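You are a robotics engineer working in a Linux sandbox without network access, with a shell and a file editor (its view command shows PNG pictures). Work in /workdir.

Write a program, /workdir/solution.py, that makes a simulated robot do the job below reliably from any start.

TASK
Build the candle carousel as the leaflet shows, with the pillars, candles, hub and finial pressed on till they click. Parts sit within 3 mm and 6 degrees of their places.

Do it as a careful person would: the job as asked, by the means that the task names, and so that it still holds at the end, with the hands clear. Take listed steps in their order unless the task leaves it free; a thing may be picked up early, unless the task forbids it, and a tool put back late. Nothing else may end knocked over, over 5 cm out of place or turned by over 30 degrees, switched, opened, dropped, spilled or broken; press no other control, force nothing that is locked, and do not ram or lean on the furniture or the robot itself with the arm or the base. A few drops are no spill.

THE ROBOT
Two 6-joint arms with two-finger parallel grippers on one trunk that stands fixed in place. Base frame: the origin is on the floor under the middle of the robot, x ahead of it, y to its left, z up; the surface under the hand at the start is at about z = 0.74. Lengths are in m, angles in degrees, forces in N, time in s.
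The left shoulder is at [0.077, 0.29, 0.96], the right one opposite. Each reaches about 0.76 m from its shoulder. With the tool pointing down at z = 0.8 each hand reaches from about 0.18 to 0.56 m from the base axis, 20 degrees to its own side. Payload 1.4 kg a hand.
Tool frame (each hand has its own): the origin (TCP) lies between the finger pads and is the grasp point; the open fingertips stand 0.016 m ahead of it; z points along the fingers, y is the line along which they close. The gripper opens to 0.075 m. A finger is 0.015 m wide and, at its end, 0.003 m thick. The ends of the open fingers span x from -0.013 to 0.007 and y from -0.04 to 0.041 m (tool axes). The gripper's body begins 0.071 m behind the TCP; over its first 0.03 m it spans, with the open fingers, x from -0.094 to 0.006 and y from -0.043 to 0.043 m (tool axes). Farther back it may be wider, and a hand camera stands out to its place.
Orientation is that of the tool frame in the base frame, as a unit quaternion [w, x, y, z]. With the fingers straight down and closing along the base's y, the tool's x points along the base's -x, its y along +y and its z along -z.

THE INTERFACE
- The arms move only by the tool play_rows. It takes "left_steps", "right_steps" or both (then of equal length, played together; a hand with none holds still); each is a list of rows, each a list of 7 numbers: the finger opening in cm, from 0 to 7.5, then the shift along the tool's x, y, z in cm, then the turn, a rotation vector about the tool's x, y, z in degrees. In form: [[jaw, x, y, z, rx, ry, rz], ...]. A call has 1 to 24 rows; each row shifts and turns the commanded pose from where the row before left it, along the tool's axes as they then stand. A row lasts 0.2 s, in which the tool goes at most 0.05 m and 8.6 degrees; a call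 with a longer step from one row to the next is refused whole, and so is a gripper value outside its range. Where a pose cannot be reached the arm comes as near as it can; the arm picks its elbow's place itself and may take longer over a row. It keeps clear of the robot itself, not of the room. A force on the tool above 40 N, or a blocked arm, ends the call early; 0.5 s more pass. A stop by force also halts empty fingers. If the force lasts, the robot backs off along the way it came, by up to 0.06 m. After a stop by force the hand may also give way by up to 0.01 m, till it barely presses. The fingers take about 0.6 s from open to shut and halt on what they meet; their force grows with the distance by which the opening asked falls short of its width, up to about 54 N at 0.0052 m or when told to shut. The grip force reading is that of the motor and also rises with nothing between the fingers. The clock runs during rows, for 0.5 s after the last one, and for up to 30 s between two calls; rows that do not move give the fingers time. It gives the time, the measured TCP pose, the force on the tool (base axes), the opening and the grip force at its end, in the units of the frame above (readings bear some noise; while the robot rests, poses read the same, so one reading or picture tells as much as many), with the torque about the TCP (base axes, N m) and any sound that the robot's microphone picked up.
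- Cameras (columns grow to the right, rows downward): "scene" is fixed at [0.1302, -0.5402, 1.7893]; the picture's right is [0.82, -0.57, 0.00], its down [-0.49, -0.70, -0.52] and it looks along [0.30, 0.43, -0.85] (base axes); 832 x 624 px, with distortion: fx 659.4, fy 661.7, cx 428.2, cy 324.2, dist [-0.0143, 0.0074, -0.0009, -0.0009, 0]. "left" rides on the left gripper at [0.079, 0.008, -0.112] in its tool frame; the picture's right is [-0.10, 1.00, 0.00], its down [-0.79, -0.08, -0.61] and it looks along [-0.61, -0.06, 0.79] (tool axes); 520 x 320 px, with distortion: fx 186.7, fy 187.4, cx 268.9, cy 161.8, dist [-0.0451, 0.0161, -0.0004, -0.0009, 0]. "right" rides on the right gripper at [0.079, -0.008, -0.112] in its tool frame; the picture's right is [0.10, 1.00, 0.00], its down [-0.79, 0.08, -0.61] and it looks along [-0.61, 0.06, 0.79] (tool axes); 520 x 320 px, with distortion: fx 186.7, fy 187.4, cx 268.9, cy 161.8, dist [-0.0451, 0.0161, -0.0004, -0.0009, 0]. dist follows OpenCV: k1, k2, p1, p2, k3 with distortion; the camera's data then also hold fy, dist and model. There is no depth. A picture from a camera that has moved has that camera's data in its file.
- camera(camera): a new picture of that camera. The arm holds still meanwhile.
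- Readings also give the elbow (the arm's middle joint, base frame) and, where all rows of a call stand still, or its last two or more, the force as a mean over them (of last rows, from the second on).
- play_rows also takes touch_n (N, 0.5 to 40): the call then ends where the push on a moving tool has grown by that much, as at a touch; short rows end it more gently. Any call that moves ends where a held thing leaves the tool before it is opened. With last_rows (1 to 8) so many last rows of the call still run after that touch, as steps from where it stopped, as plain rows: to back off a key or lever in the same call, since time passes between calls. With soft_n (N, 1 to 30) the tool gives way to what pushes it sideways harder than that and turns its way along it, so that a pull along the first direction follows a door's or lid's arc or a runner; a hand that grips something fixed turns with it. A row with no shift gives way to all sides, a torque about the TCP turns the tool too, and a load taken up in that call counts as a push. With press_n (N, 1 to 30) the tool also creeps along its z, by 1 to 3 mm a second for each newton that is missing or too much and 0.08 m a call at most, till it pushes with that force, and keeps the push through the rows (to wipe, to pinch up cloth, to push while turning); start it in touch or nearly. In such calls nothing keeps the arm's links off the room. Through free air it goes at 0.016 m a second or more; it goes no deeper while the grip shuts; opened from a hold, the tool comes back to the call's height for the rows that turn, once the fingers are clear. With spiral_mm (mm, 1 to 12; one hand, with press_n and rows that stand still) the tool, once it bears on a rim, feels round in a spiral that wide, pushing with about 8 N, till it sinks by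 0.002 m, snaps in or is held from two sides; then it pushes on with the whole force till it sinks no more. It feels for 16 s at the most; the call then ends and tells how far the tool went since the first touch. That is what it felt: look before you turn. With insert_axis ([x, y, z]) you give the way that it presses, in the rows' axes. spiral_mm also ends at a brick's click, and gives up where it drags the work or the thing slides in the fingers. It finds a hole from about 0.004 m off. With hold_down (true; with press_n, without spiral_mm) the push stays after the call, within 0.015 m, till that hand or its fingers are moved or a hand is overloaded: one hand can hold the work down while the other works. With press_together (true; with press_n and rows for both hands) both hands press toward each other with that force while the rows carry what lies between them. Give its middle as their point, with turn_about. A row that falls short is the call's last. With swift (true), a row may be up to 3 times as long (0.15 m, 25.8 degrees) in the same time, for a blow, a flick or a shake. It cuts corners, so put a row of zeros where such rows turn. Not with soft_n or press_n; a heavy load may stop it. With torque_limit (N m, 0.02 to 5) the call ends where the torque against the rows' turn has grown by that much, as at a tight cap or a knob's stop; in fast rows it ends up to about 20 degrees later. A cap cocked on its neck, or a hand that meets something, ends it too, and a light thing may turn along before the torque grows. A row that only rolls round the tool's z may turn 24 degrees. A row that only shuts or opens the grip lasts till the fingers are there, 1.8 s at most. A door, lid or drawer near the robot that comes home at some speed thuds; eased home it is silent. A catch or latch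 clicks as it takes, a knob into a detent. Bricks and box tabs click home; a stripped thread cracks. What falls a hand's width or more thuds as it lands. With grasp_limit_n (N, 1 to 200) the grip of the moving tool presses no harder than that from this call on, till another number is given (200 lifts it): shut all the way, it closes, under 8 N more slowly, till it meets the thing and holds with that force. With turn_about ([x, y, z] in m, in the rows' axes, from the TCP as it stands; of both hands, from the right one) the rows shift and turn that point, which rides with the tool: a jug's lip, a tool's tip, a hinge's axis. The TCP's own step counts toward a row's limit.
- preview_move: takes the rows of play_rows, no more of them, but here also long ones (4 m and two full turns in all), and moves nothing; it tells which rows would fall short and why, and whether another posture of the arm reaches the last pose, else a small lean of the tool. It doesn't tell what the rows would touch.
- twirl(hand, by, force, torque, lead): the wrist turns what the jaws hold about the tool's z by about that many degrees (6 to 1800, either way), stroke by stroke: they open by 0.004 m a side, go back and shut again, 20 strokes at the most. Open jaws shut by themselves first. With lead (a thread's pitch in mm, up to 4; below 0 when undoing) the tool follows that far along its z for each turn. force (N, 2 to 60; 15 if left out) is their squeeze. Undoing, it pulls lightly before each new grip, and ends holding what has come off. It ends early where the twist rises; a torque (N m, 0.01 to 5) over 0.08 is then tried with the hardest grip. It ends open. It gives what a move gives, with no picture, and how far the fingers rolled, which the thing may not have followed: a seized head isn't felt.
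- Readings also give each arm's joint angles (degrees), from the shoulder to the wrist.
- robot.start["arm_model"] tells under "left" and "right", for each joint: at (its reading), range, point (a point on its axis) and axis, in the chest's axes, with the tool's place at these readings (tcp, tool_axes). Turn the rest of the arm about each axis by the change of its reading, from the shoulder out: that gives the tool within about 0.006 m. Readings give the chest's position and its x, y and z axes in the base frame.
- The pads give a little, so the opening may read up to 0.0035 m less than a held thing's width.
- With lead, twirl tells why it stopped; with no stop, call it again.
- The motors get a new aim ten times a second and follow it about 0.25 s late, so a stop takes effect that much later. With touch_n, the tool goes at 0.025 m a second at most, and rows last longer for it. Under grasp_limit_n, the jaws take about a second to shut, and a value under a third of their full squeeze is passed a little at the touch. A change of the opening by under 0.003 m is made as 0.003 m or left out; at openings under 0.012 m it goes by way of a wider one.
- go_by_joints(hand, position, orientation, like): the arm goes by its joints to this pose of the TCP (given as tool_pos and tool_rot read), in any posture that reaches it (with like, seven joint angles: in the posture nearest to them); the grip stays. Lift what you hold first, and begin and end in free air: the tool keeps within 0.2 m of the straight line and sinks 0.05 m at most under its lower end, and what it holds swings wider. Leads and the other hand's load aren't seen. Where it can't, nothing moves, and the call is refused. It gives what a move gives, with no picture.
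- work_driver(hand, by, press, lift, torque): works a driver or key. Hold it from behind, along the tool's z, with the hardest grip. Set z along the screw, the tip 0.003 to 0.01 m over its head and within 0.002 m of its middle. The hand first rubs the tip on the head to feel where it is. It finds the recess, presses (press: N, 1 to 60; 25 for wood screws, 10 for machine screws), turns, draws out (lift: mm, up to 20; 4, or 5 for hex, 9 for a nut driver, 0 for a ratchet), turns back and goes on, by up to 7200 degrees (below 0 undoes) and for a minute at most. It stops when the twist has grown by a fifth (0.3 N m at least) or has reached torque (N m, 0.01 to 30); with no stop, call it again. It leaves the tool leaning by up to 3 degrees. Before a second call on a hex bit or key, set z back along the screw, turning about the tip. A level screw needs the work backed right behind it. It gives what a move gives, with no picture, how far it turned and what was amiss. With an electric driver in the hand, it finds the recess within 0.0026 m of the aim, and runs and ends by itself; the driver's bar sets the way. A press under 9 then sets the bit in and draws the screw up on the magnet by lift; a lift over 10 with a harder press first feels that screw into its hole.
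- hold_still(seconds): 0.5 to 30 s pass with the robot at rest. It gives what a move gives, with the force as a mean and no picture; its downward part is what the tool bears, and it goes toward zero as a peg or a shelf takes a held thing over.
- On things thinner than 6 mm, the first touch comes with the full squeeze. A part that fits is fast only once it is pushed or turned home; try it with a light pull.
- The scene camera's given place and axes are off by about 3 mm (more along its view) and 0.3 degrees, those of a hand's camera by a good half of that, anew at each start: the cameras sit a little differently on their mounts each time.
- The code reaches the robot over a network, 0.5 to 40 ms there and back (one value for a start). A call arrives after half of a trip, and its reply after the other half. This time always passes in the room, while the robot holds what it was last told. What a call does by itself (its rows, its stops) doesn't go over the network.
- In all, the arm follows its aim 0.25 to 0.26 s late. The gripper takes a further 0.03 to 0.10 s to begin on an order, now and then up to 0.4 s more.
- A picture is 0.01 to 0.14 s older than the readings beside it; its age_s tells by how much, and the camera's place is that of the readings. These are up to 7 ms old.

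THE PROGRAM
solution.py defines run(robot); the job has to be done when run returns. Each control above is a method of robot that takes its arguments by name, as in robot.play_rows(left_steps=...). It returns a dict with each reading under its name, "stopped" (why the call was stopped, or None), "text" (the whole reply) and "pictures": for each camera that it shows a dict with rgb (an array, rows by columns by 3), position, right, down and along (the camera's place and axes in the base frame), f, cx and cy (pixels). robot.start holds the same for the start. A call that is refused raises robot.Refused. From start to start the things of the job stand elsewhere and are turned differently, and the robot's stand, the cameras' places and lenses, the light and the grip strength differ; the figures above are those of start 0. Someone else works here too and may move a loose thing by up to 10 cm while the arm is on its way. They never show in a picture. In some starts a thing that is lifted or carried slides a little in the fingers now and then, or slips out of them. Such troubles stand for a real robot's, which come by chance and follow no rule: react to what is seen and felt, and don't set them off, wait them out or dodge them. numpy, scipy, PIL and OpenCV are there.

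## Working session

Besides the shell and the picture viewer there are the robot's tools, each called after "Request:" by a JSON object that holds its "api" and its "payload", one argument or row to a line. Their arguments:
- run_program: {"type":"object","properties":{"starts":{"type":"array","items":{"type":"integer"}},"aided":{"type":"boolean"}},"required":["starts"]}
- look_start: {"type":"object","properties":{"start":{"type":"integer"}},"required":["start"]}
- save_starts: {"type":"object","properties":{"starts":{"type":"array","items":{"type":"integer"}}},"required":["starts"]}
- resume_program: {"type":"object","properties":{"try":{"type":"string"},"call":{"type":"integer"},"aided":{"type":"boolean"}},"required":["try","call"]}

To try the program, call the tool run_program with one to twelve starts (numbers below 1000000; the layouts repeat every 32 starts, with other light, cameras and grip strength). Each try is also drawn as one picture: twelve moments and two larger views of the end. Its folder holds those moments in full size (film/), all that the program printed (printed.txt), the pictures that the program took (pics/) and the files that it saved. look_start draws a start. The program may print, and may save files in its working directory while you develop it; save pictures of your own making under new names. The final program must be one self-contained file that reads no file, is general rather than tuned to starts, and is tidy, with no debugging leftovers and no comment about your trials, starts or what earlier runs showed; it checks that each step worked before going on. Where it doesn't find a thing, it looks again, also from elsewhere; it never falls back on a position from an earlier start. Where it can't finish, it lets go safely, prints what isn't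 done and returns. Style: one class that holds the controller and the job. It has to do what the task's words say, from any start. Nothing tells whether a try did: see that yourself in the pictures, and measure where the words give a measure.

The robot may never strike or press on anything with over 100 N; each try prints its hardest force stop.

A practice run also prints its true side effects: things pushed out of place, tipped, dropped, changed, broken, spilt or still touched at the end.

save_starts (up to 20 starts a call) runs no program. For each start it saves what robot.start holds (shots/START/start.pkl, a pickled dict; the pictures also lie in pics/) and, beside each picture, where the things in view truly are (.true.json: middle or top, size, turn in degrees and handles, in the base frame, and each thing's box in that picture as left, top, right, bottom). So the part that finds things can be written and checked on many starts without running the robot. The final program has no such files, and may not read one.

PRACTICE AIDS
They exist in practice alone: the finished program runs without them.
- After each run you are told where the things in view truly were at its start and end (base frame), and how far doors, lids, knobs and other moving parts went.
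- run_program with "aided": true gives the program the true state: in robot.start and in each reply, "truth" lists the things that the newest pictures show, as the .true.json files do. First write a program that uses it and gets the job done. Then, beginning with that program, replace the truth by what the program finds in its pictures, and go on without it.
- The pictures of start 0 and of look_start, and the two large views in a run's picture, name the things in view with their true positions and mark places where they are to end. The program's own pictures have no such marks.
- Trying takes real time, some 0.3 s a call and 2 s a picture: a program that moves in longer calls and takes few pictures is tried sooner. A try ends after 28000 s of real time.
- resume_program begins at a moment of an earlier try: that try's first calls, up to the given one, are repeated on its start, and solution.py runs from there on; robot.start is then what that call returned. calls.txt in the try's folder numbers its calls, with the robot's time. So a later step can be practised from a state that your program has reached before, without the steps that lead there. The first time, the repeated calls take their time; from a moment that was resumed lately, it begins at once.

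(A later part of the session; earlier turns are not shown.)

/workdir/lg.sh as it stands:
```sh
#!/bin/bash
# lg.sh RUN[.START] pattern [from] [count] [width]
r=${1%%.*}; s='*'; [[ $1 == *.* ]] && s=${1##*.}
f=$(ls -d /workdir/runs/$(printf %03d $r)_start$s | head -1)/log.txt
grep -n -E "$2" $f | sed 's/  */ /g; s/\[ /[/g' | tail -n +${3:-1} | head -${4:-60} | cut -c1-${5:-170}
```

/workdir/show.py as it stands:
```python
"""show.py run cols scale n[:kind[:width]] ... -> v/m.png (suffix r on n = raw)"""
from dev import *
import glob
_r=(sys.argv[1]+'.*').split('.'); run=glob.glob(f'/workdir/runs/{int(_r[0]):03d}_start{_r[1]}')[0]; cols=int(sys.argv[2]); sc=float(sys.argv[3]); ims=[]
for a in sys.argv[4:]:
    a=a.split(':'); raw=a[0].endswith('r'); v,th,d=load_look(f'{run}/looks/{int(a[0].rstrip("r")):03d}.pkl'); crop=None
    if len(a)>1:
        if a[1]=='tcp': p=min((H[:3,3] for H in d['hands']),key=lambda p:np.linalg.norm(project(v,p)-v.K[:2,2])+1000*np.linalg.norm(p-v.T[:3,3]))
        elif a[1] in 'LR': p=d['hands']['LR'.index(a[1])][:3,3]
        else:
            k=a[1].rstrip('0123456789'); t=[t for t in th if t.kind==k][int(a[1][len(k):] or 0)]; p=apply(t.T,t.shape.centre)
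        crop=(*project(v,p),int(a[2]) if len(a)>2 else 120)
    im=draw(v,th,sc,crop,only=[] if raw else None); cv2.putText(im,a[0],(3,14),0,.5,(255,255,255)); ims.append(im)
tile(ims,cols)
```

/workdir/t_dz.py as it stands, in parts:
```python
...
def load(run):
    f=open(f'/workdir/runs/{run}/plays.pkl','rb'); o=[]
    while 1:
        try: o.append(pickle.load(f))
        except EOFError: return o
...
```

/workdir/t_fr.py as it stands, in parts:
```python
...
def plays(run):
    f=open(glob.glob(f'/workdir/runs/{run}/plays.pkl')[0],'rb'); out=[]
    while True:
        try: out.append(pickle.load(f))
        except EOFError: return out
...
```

```bash
cd /workdir && ./lg.sh 70.212 'MOVE|TROUBLE|RELEASED|REPRESS|THROUGH|POKE|heard|GONE|HELD|SIGHT (base|turn|yoke|hub)' 1 200 170 | sed -e 's/array//g' -e 's/grip.*//' | cut -c1-150 | sed -n '38,125p'
```

```text
368:[662] MOVE hub left cost 0.7 from [320.3 273.3 739.7] to ('turntable', ([514.5, 185.9, 930.4])) 
380:[680] GONE? yoke 0.18/112 0.04 [514.5 186. 887.7]
387:[708] play l 23 {'firm': True} at [508.6 186.6 955.6] w 54.8 heard: snap
391:[710] RELEASED hub 0.79/191 [0.1 0.1 0.2] tilt 0.0
400:[710] GONE? yoke 0.18/93 0.06 [514.3 186. 887.6]
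401:[710] MOVE vane left cost -1.6 from [487.4 530.9 763. ] to ('hub', ([533.5, 185.4, 959.9])) 
411:[739] GONE? hub 0.00/99 0.04 [514.1 185.6 930.8]
418:[752] RELEASED vane 0.59/69 [0.3 0.1 -1.6] tilt 1.5
423:[752] MOVE vane left cost -0.6 from [337.8 380.2 764.9] to ('hub', ([523.7, 168.8, 960.1])) 
426:[758] HELD UP stopped in row 6 (left hand): the force on the tool passed its limit at 40 N (the readings are from after the stop); the commanded p
427:[758] TROUBLE the left arm was stopped
432:[758] POKE vane -15 cost 0.2
434:[769] play l 5 at [562.1 206.1 989.5] w 8.8 heard: pop, pop, pop
435:[770] play l 3 at [563. 205. 987.9] w 8.8 heard: snap
436:[771] play l 3 at [562.4 207.5 987.2] w 8.8 heard: snap
445:[775] REPRESS pillar [586.3 172.7 746.2] 9 3 1 -0.2
446:[775] THROUGH 1.0 0 ('left', ([0.5, -0.5, -0.8]), ([-0.1, 0.8, -0.6]))
448:[785] play l 5 at [576.3 180.4 922.2] w 8.8 heard: pop
459:[801] REPRESS pillar [488.7 253.9 747. ] 9 4 2 -0.1
460:[801] THROUGH 0.8 0 ('left', ([0.2, -0. , -1. ]), ([-0.9, 0.2, -0.2]))
463:[829] play l 23 {'firm': True} at [497. 245.2 923.8] w 8.8 heard: snap
473:[831] REPRESS pillar [467.7 129. 747. ] 10 4 1 -0.1
474:[831] THROUGH 0.8 0 ('left', ([0.1, -0.1, -1. ]), ([0.8, -0.5, 0.2]))
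476:[848] play l 5 at [476.9 136.8 936.1] w 8.8 heard: pop
487:[860] GONE? yoke 0.15/111 0.26 [515.2 184.1 887.2]
488:[860] REPRESS pillar [586. 172.2 745.7] 10 6 3 -0.1
489:[860] THROUGH 1.1 0 ('left', ([0.3, -0.6, -0.8]), ([-0.8, 0.3, -0.6]))
497:[899] GONE? yoke 0.15/143 0.21 [515.4 185. 887.4]
502:[899] REPRESS pillar [488.6 254.2 747.1] 10 6 3 -0.1
503:[899] THROUGH 0.8 0 ('left', ([0.2, -0. , -1. ]), ([0.9, -0.2, 0.2]))
504:[920] TROUBLE the left arm has met something
511:[920] GONE? yoke 0.07/94 0.03 [515.1 184.9 887.4]
512:[920] REPRESS pillar [467.1 129.2 746.9] 10 6 3 -0.1
513:[920] THROUGH 0.7 0 ('left', ([0.1, -0.1, -1. ]), ([0.8, -0.5, 0.2]))
523:[946] GONE? vane 0.00/86 -0.64 [540.4 177. 959.7]
525:[946] REPRESS pillar [586.4 172.4 745.3] 10 6 3 -0.1
526:[946] THROUGH 1.1 0 ('left', ([0.3, -0.3, -0.9]), ([-0.2, 0.9, -0.4]))
527:[962] TROUBLE the left arm has met something
534:[962] REPRESS pillar [489. 254.2 747.3] 10 6 3 -0.0
535:[962] THROUGH 1.0 0 ('left', ([0.2, -0. , -1. ]), ([-0.9, 0.2, -0.2]))
543:[990] GONE? hub 0.11/145 0.38 [520.4 182.2 930.5]
545:[990] REPRESS pillar [466.9 128.6 747.1] 10 6 3 -0.1
546:[990] THROUGH 0.7 0 ('left', ([0.2, -0. , -1. ]), ([0.8, -0.5, 0.1]))
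547:[1002] TROUBLE the left arm has met something
555:[1002] REPRESS pillar [585.9 172.4 745.2] 10 6 3 -0.1
556:[1002] THROUGH 1.2 0 ('left', ([0.3, -0.6, -0.8]), ([-0.8, 0.3, -0.6]))
568:[1028] GONE? yoke 0.07/207 -0.05 [516.8 181.4 887.6]
569:[1028] GONE? candle 0.10/30 0.69 [547.6 92.8 758.2]
570:[1028] GONE? hub 0.05/134 -0.28 [520.3 181.8 930.5]
571:[1028] SIGHT base 0.61 new [516.5 91.3 740. ] False 
575:[1028] REPRESS pillar [554.7 153.8 746.6] 10 6 3 -0.0
576:[1028] THROUGH 0.9 0 ('left', ([0.3, -0.1, -0.9]), ([-0.9, 0.2, -0.3]))
584:[1060] GONE? hub 0.12/131 0.55 [515.4 92.4 931.1]
587:[1060] REPRESS pillar [442.7 94. 746.5] 10 6 3 -0.1
588:[1060] THROUGH 0.6 0 ('left', ([0.1, -0.1, -1. ]), ([0.8, -0.5, 0.2]))
596:[1094] REPRESS hub [513.7 94.7 931.6] 10 6 3 -0.2
597:[1100] play l 16 at [494.4 119.8 985.6] w 69.5 heard: thud
610:[1124] RELEASED hub 0.65/171 [-0. 0. -0.3] tilt 0.1
621:[1124] REPRESS pillar [550.6 27.1 747.7] 10 6 3 0.2
622:[1124] THROUGH 2.9 0 ('left', ([0.2, -0.2, -0.9]), ([0.7, -0.7, 0.3]))
632:[1155] REPRESS pillar [554.3 154. 746.5] 10 6 3 0.1
633:[1155] THROUGH 1.6 0 ('left', ([0.2, -0.2, -0.9]), ([-0.9, 0.2, -0.3]))
636:[1180] play l 23 {'firm': True} at [545. 145.4 917.4] w 0.0 heard: snap
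642:[1181] REPRESS pillar [442.1 94.7 746.8] 11 6 2 0.7
643:[1181] THROUGH 1.3 0 ('left', ([0.1, -0.1, -1. ]), ([0.8, -0.5, 0.2]))
645:[1199] play l 20 {'firm': True} at [449.1 101. 915.8] w 0.0 heard: snap
653:[1201] REPRESS candle [613.2 88.6 760.1] 12 6 1 0.4
660:[1201] REPRESS candle [462.9 8.8 759.4] 12 6 1 -0.0
673:[1244] RELEASED candle 0.63/66 [-0. 0. 0.1] tilt 0.0
683:[1244] REPRESS candle [468.1 179.7 758.9] 12 6 1 1.0
694:[1282] RELEASED candle 0.63/64 [0. -0. 2.2] tilt 0.1
702:[1282] REPRESS hub [512.7 96. 932.4] 12 6 1 0.8
714:[1316] RELEASED hub 0.67/174 [0.1 0. 0.8] tilt 0.0
722:[1316] REPRESS pillar [549.4 29.4 748.8] 12 6 1 0.4
723:[1316] THROUGH 1.5 0 ('left', ([0.3, -0.1, -0.9]), ([0.7, -0.7, 0.3]))
725:[1331] play l 20 {'firm': True} at [548.3 40.4 916.8] w 0.0 heard: snap
733:[1333] MOVE vane left cost 2.1 from [460.3 436.1 758.6] to ('hub', ([494.1, 100.4, 961.2])) 
739:[1342] TROUBLE the vane lies otherwise than expected
745:[1342] MOVE vane left cost 2.8 from [377.7 602.1 750.7] to ('hub', ([494. , 100.2, 961.2])) 
772:[1389] RELEASED vane 0.83/188 [0.3 -0. 0.5] tilt 1.4
785:[1389] MOVE vane left cost 2.6 from [460.5 436.3 758.2] to ('hub', ([505.1, 115.5, 960.8])) 
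791:[1408] TROUBLE the vane lies otherwise than expected
797:[1408] MOVE vane left cost 3.3 from [441.8 597.1 750.6] to ('hub', ([517.7, 79.3, 961.6])) 
819:[1449] RELEASED vane 0.84/58 [0.4 0.3 -0.5] tilt 2.3
826:[1449] MOVE vane left cost 3.5 from [654.2 374.4 749.7] to ('hub', ([505.4, 114.5, 961. ])) 
851:[1500] RELEASED vane 0.80/181 [0.5 -0.3 1.1] tilt 1.4
856:[1500] POKE vane -60 cost 0.1
864:[1515] MOVE vane left cost 4.2 from [461.4 436.7 754.9] to ('hub', ([493.2, 97.9, 961. ])) 
```

```bash
cd /workdir && sed -n '340,450p' runs/070_start212/log.txt | sed 's/  */ /g' | grep -v "CHECKPOINT\|^$" | cut -c1-250
```

```text
[614] LOOK 105 scene moved [-0. 0.3 0.1 -0. -0. -0. ] 1.38s fini 0.17/22
[614] DOUBT finial 0.17/22 -0.69 1.00 [301.1 70.5 747. ]
[614] SIGHT finial 1.05 was 0.17 [291.3 89. 747.7] False [-9.8 18.5 0.7]
[614] MOVE yoke left cost 3.8 from [534.8 -17. 740. ] to ('base', array([514.7, 185.6, 887.6])) grip [ 0. 45. 7.] [ 0. -0.3 -0.9] [1. 0. 0.]
[629] LOOK 106 left moved [ 0.5 0.4 0.8 -0.1 0.1 0. ] 0.77s 
[629] confirm yoke 0.90/219 True [-0.2 0.2 -0. ] [ 0. 0. -0.]
[631] LOOK 107 left moved [-0.1 0.2 0.4 -0. -0.1 0. ] 0.25s 
[636] shut 29.5 29.6 [-0.6 -0.8 -1.2]
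[637] LOOK 108 left moved [-0.1 -0.1 -0.8 0. 0.1 0.1] 0.35s yoke 0.89/183
[637] load 0.89/183
[642] LOOK 109 left moved [-0.4 -0.5 0.7 0.1 -0.3 -0.1] 0.72s yoke 0.69/189
[642] load 0.69/189
[642] LOOK 110 scene moved [ 0. 0. 0. -0. 0. -0.] 2.45s pill 0.03/23 tree 0.48/21 hub 0.19/76
[642] DOUBT hub 0.19/76 0.14 1.00 [320.3 273.3 739.7]
[644] LOOK 111 left moved [-0.1 0.1 0.2 -0. -0. -0. ] 0.73s yoke 0.70/184
[644] load 0.70/184
[650] down 8 -0.1,-0.2,3.0/0.0 -0.1,0.3,-0.3/0.0 -0.7,0.4,-4.2/0.0 0.2,-0.2,-7.3/0.0
[652] LOOK 112 left moved [ 0.1 0.4 -0.4 0. -0.1 0.1] 1.33s yoke 0.62/165
[652] load 0.62/165
[659] down 10 -0.2,0.6,2.4/0.0 -0.3,-0.5,-0.1/0.0 0.2,-0.1,-2.6/0.0 -0.8,0.0,-5.0/0.0 -0.1,-0.3,-5.6/0.0 -0.5,-0.2,-7.0/0.0 -0.4,-0.5,-7.8/0.0
[659] home [-0.3 -0.5 2. ] [ 0.2 0.7 -0.1] soft 3.7
[662] LOOK 113 left moved [-0. -0.2 0.2 -0. -0. -0.1] 1.94s 
[662] RELEASED yoke 0.73/198 [-0.1 0.2 0.4] tilt 0.1
[662] STEP hub
[662] LOOK 114 scene moved [-0. 0. 0. -0. -0. -0.] 1.73s yoke 0.48/108 hub 0.06/73
[662] DOUBT hub 0.06/73 0.04 1.00 [320.3 273.3 739.7]
[662] MOVE hub left cost 0.7 from [320.3 273.3 739.7] to ('turntable', array([514.5, 185.9, 930.4])) grip [ 0. 0. 20.] [ 0.5 0. -0.9] [0. 1. 0.]
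[669] LOOK 115 left moved [ 0.7 0.1 0.5 -0.1 0.2 -0. ] 1.62s cand 0.53/75
[669] confirm hub 0.77/187 True [-0.2 0.2 0. ] [ 0.1 -0.1 -0. ]
[672] LOOK 116 left moved [-0.7 -0.3 -0.4 -0.1 0.1 -0.3] 1.86s 
[674] shut 54.8 56.0 [ 0. 0.2 -0.7]
[676] LOOK 117 left moved [ 0.7 0.3 -0. 0. 0.2 0.1] 0.79s pill 0.00/21 hub 0.86/188
[676] load 0.86/188
[680] LOOK 118 left moved [ 0. -0.6 1. -0.1 -0.1 -0.2] 0.89s hub 0.79/189
[680] load 0.79/189
[680] LOOK 119 scene moved [-0. -0. 0. 0. -0. 0.] 1.83s yoke 0.17/111 turn 0.42/64 tree 0.44/21 tree 0.00/25 pill 0.16/38
[680] pick turntable [0. 0. 0. 0. 0. 0.] 18.799999999999997 0 22
[680] LOOK 119 scene moved [-0. -0. 0. 0. -0. 0.] 0.78s yoke 0.18/112 turn 0.41/66 tree 0.44/21 tree 0.00/26 pill 0.18/38
[680] GONE? yoke 0.18/112 0.04 [514.5 186. 887.7]
[686] LOOK 120 left moved [ 0.1 -0.2 0.4 -0.1 -0. -0.1] 0.54s turn 0.55/81 hub 0.81/189
[686] load 0.81/189
[693] down 9 -0.2,0.2,2.0/0.0 0.3,-0.3,0.5/0.0 0.2,-0.5,-1.2/0.0 -0.1,-0.3,-3.5/0.0 -0.4,-0.3,-5.7/0.0 -0.1,0.0,-9.6/0.0
[693] home [-0.1 0. 2.2] [ 0.2 0.6 -0. ] soft 5.4
[697] push 15 [ 1.4 0.1 -0.5] 0
[702] push 19 [ 1. 0.9 -0.8] 0
[708] play l 23 {'firm': True} at [508.6 186.6 955.6] w 54.8 heard: snap
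[708] push 23 [-0.1 -0.2 -1.8] 1
[710] pick hub [0. 0. 0. 0. 0. 0.] 0 0 23
[710] LOOK 121 left moved [ 0.4 -0.2 0.6 0. -0.1 0. ] 0.56s 
[710] RELEASED hub 0.79/191 [0.1 0.1 0.2] tilt 0.0
[710] STEP vane
[710] LOOK 122 scene moved [-0. -0. 0. 0. -0. 0.] 0.78s yoke 0.17/89 turn 0.38/64 tree 0.50/22 tree 0.00/22 pill 0.00/32
[710] pick turntable [0. 0. 0. 0. 0. 0.] 18.2 0 26
[710] LOOK 122 scene moved [-0. -0. 0. 0. -0. 0.] 0.61s yoke 0.17/93 turn 0.36/66 tree 0.51/22 tree 0.01/23 pill 0.00/32
[710] pick turntable [0. 0. 0. 0. 0. 0.] 18.5 0 26
[710] LOOK 122 scene moved [-0. -0. 0. 0. -0. 0.] 0.42s yoke 0.18/93 turn 0.37/65 tree 0.51/22 tree 0.01/23 pill 0.00/32
[710] GONE? yoke 0.18/93 0.06 [514.3 186. 887.6]
[710] MOVE vane left cost -1.6 from [487.4 530.9 763. ] to ('hub', array([533.5, 185.4, 959.9])) grip [24. 0. 5.4] [ 0.5 0. -0.9] [0. 1. 0.]
[722] LOOK 123 left moved [-0.1 -0.1 -0. 0.3 0.1 0.2] 1.05s 
[722] confirm vane 0.83/71 True [ 0.1 -0.1 0.4] [ 0.1 0. -0. ]
[725] LOOK 124 left moved [-0.1 0.8 -0.4 0. 0.2 0.2] 0.73s vane 0.54/59
[727] shut 9.0 9.8 [0.9 0.5 0.5]
[734] LOOK 125 left moved [-0.1 -0.9 -0.3 0. 0.1 0. ] 0.37s vane 0.81/52
[734] DRAWN tray 0.69/289 [ 3.7 0.8 33.7] [ 0.3 -0.6 -0.2]
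[739] LOOK 126 left moved [ 0.1 -0.2 -0.2 -0.1 -0.1 0.1] 0.56s vane 0.63/55
[739] load 0.63/55
[739] LOOK 127 scene moved [-0. -0.1 0. 0. 0. 0. ] 0.82s yoke 0.24/101 pill 0.19/36 hub 0.00/99
[739] GONE? hub 0.00/99 0.04 [514.1 185.6 930.8]
[742] LOOK 128 left moved [ 0. 0.4 0. 0.1 0. -0.1] 0.79s yoke 0.31/21 vane 0.69/53
[742] load 0.69/53
[748] down 9 0.0,0.7,1.9/0.0 -0.5,-0.0,-1.7/0.0 0.1,-0.5,-4.8/0.0 -0.2,-0.2,-9.8/0.0
[748] home [-0.1 -0.3 2.2] [ 0.4 0.5 -0.1] soft 6.0
[750] push 2.5 [-1. 0.6 -3.5] 0
[752] LOOK 129 left moved [ 0.4 0.2 0.6 -0.1 -0.2 0.2] 0.31s 
[752] RELEASED vane 0.59/69 [ 0.3 0.1 -1.6] tilt 1.5
[752] STEP vane
[752] LOOK 130 scene moved [-0. -0. 0. 0. -0. 0.] 1.47s yoke 0.24/94 turn 0.45/49 pill 0.42/41 hub 0.00/67
[752] MOVE vane left cost -0.6 from [337.8 380.2 764.9] to ('hub', array([523.7, 168.8, 960.1])) grip [24. 0. 5.4] [ 0.5 0. -0.9] [0. 1. 0.]
[758] LOOK 131 left moved [ 0.3 -0.5 -0.7 0.1 0.2 0.1] 0.91s 
[758] confirm vane 0.97/64 True [ 0.1 0.1 -0.1] [ 0.1 -0. -0. ]
[758] HELD UP stopped in row 6 (left hand): the force on the tool passed its limit at 40 N (the readings are from after the stop); the commanded pose is now the measured one stops so far: 1, the hardest at 40 N | stopped in row 6 (left hand): the for
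[758] TROUBLE the left arm was stopped
[758] STEP vane
[758] LOOK 132 scene moved [ 0. 0. 0. -0. 0. -0.] 1.23s yoke 0.54/143
[758] POKE vane -15 cost 0.2
[767] LOOK 133 left moved [ 1.2 0.4 0. -0. -0.1 0. ] 0.98s pill 0.38/25 vane 0.06/104
[769] play l 5 at [562.1 206.1 989.5] w 8.8 heard: pop, pop, pop
[770] play l 3 at [563. 205. 987.9] w 8.8 heard: snap
[771] play l 3 at [562.4 207.5 987.2] w 8.8 heard: snap
[775] pick turntable [ 0. 0. 0. 0. -0. -12.] 0 97 97
[775] LOOK 134 left moved [-0.5 0.7 1. 0. -0.4 -0.1] 0.79s vane 0.06/65 fing 0.48/131
[775] STEP vane
[775] LOOK 135 scene moved [-0. -0. 0. 0. -0. 0.] 1.23s yoke 0.32/111 cand 0.00/17 cand 0.47/23 pill 0.00/28 vane 0.00/106
[775] DOUBT base 0.56/281 0.27 0.65 [514.2 185.1 740.2]
[775] DOUBT vane 0.00/106 -0.46 0.97 [337.7 380.4 764.9]
[775] REPRESS pillar [586.3 172.7 746.2] 9 3 1 -0.2
[775] THROUGH 1.0 0 ('left', array([ 0.5, -0.5, -0.8]), array([-0.1, 0.8, -0.6]))
[783] LOOK 136 left moved [ 0.2 -1.5 0.3 -0.2 -0.2 -0. ] 0.95s fing 0.44/107
[785] play l 5 at [576.3 180.4 922.2] w 8.8 heard: pop
[794] push 15 [ 1.3 -0. 6.8] 0
[799] push 20 [ 0.9 -2. 5.5] 0
```

```bash
cd /workdir && export OMP_NUM_THREADS=1 && sed -n '426p' runs/070_start212/log.txt | cut -c1-900; python3 show.py 70.212 2 2 131 132:tcp:400 133 2>&1 | tail -3; python3 - <<'E'
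import pickle,numpy as np
np.set_printoptions(precision=1,suppress=True,linewidth=190)
f=open('/workdir/runs/070_start212/plays.pkl','rb')
while 1:
    try: n,foot,cmd,anc,T,F,Q,t,o=pickle.load(f)
    except EOFError: break
    if 750<t<772: print(n,round(t,1),cmd[:3,3]*1e3,anc[:3,3]*1e3,T[:3,3]*1e3,np.array(F))
E
```

```text
[758] HELD UP stopped in row 6 (left hand): the force on the tool passed its limit at 40 N (the readings are from after the stop); the commanded pose is now the measured one stops so far: 1, the hardest at 40 N | stopped in row 6 (left hand): the force on the tool passed its limit at 40 N (the readings are from after the stop); the commanded pose is now the measured one [350.7 381.  781.7] [0.4, 1.1, 1.4]
left 750.7 [549.2 160.4 990.7] [549.  160.5 988.8] [548.8 185.  970.6] [ 0.  -0.3  0.2]
left 752.1 [ 528.6  161.  1023. ] [ 529.6  161.2 1018.5] [ 529.4  185.8 1000.6] [-0.2  0.5 -1.4]
left 758.0 [335.9 371.8 825.8] [336.7 371.2 828.8] [337.1 379.3 814. ] [ 1.1 -0.1  2.2]
left 766.7 [ 555.1  188.9 1034.2] [ 555.1  188.9 1028. ] [ 554.   208.2 1008.2] [ 5.3 -0.1  1.6]
left 768.9 [554.4 188.3 993.7] [ 561.8  186.6 1011.3] [562.1 206.1 989.5] [ 2.5 -0.2  4. ]
left 770.0 [546.5 190.4 980.8] [ 562.4  185.6 1010.4] [563.  205.  987.9] [-3.6  1.7  2.1]
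left 771.1 [537.7 193.5 969.2] [ 561.8  188.3 1009.7] [562.4 207.5 987.2] [ 7.  -2.6  7.6]
```

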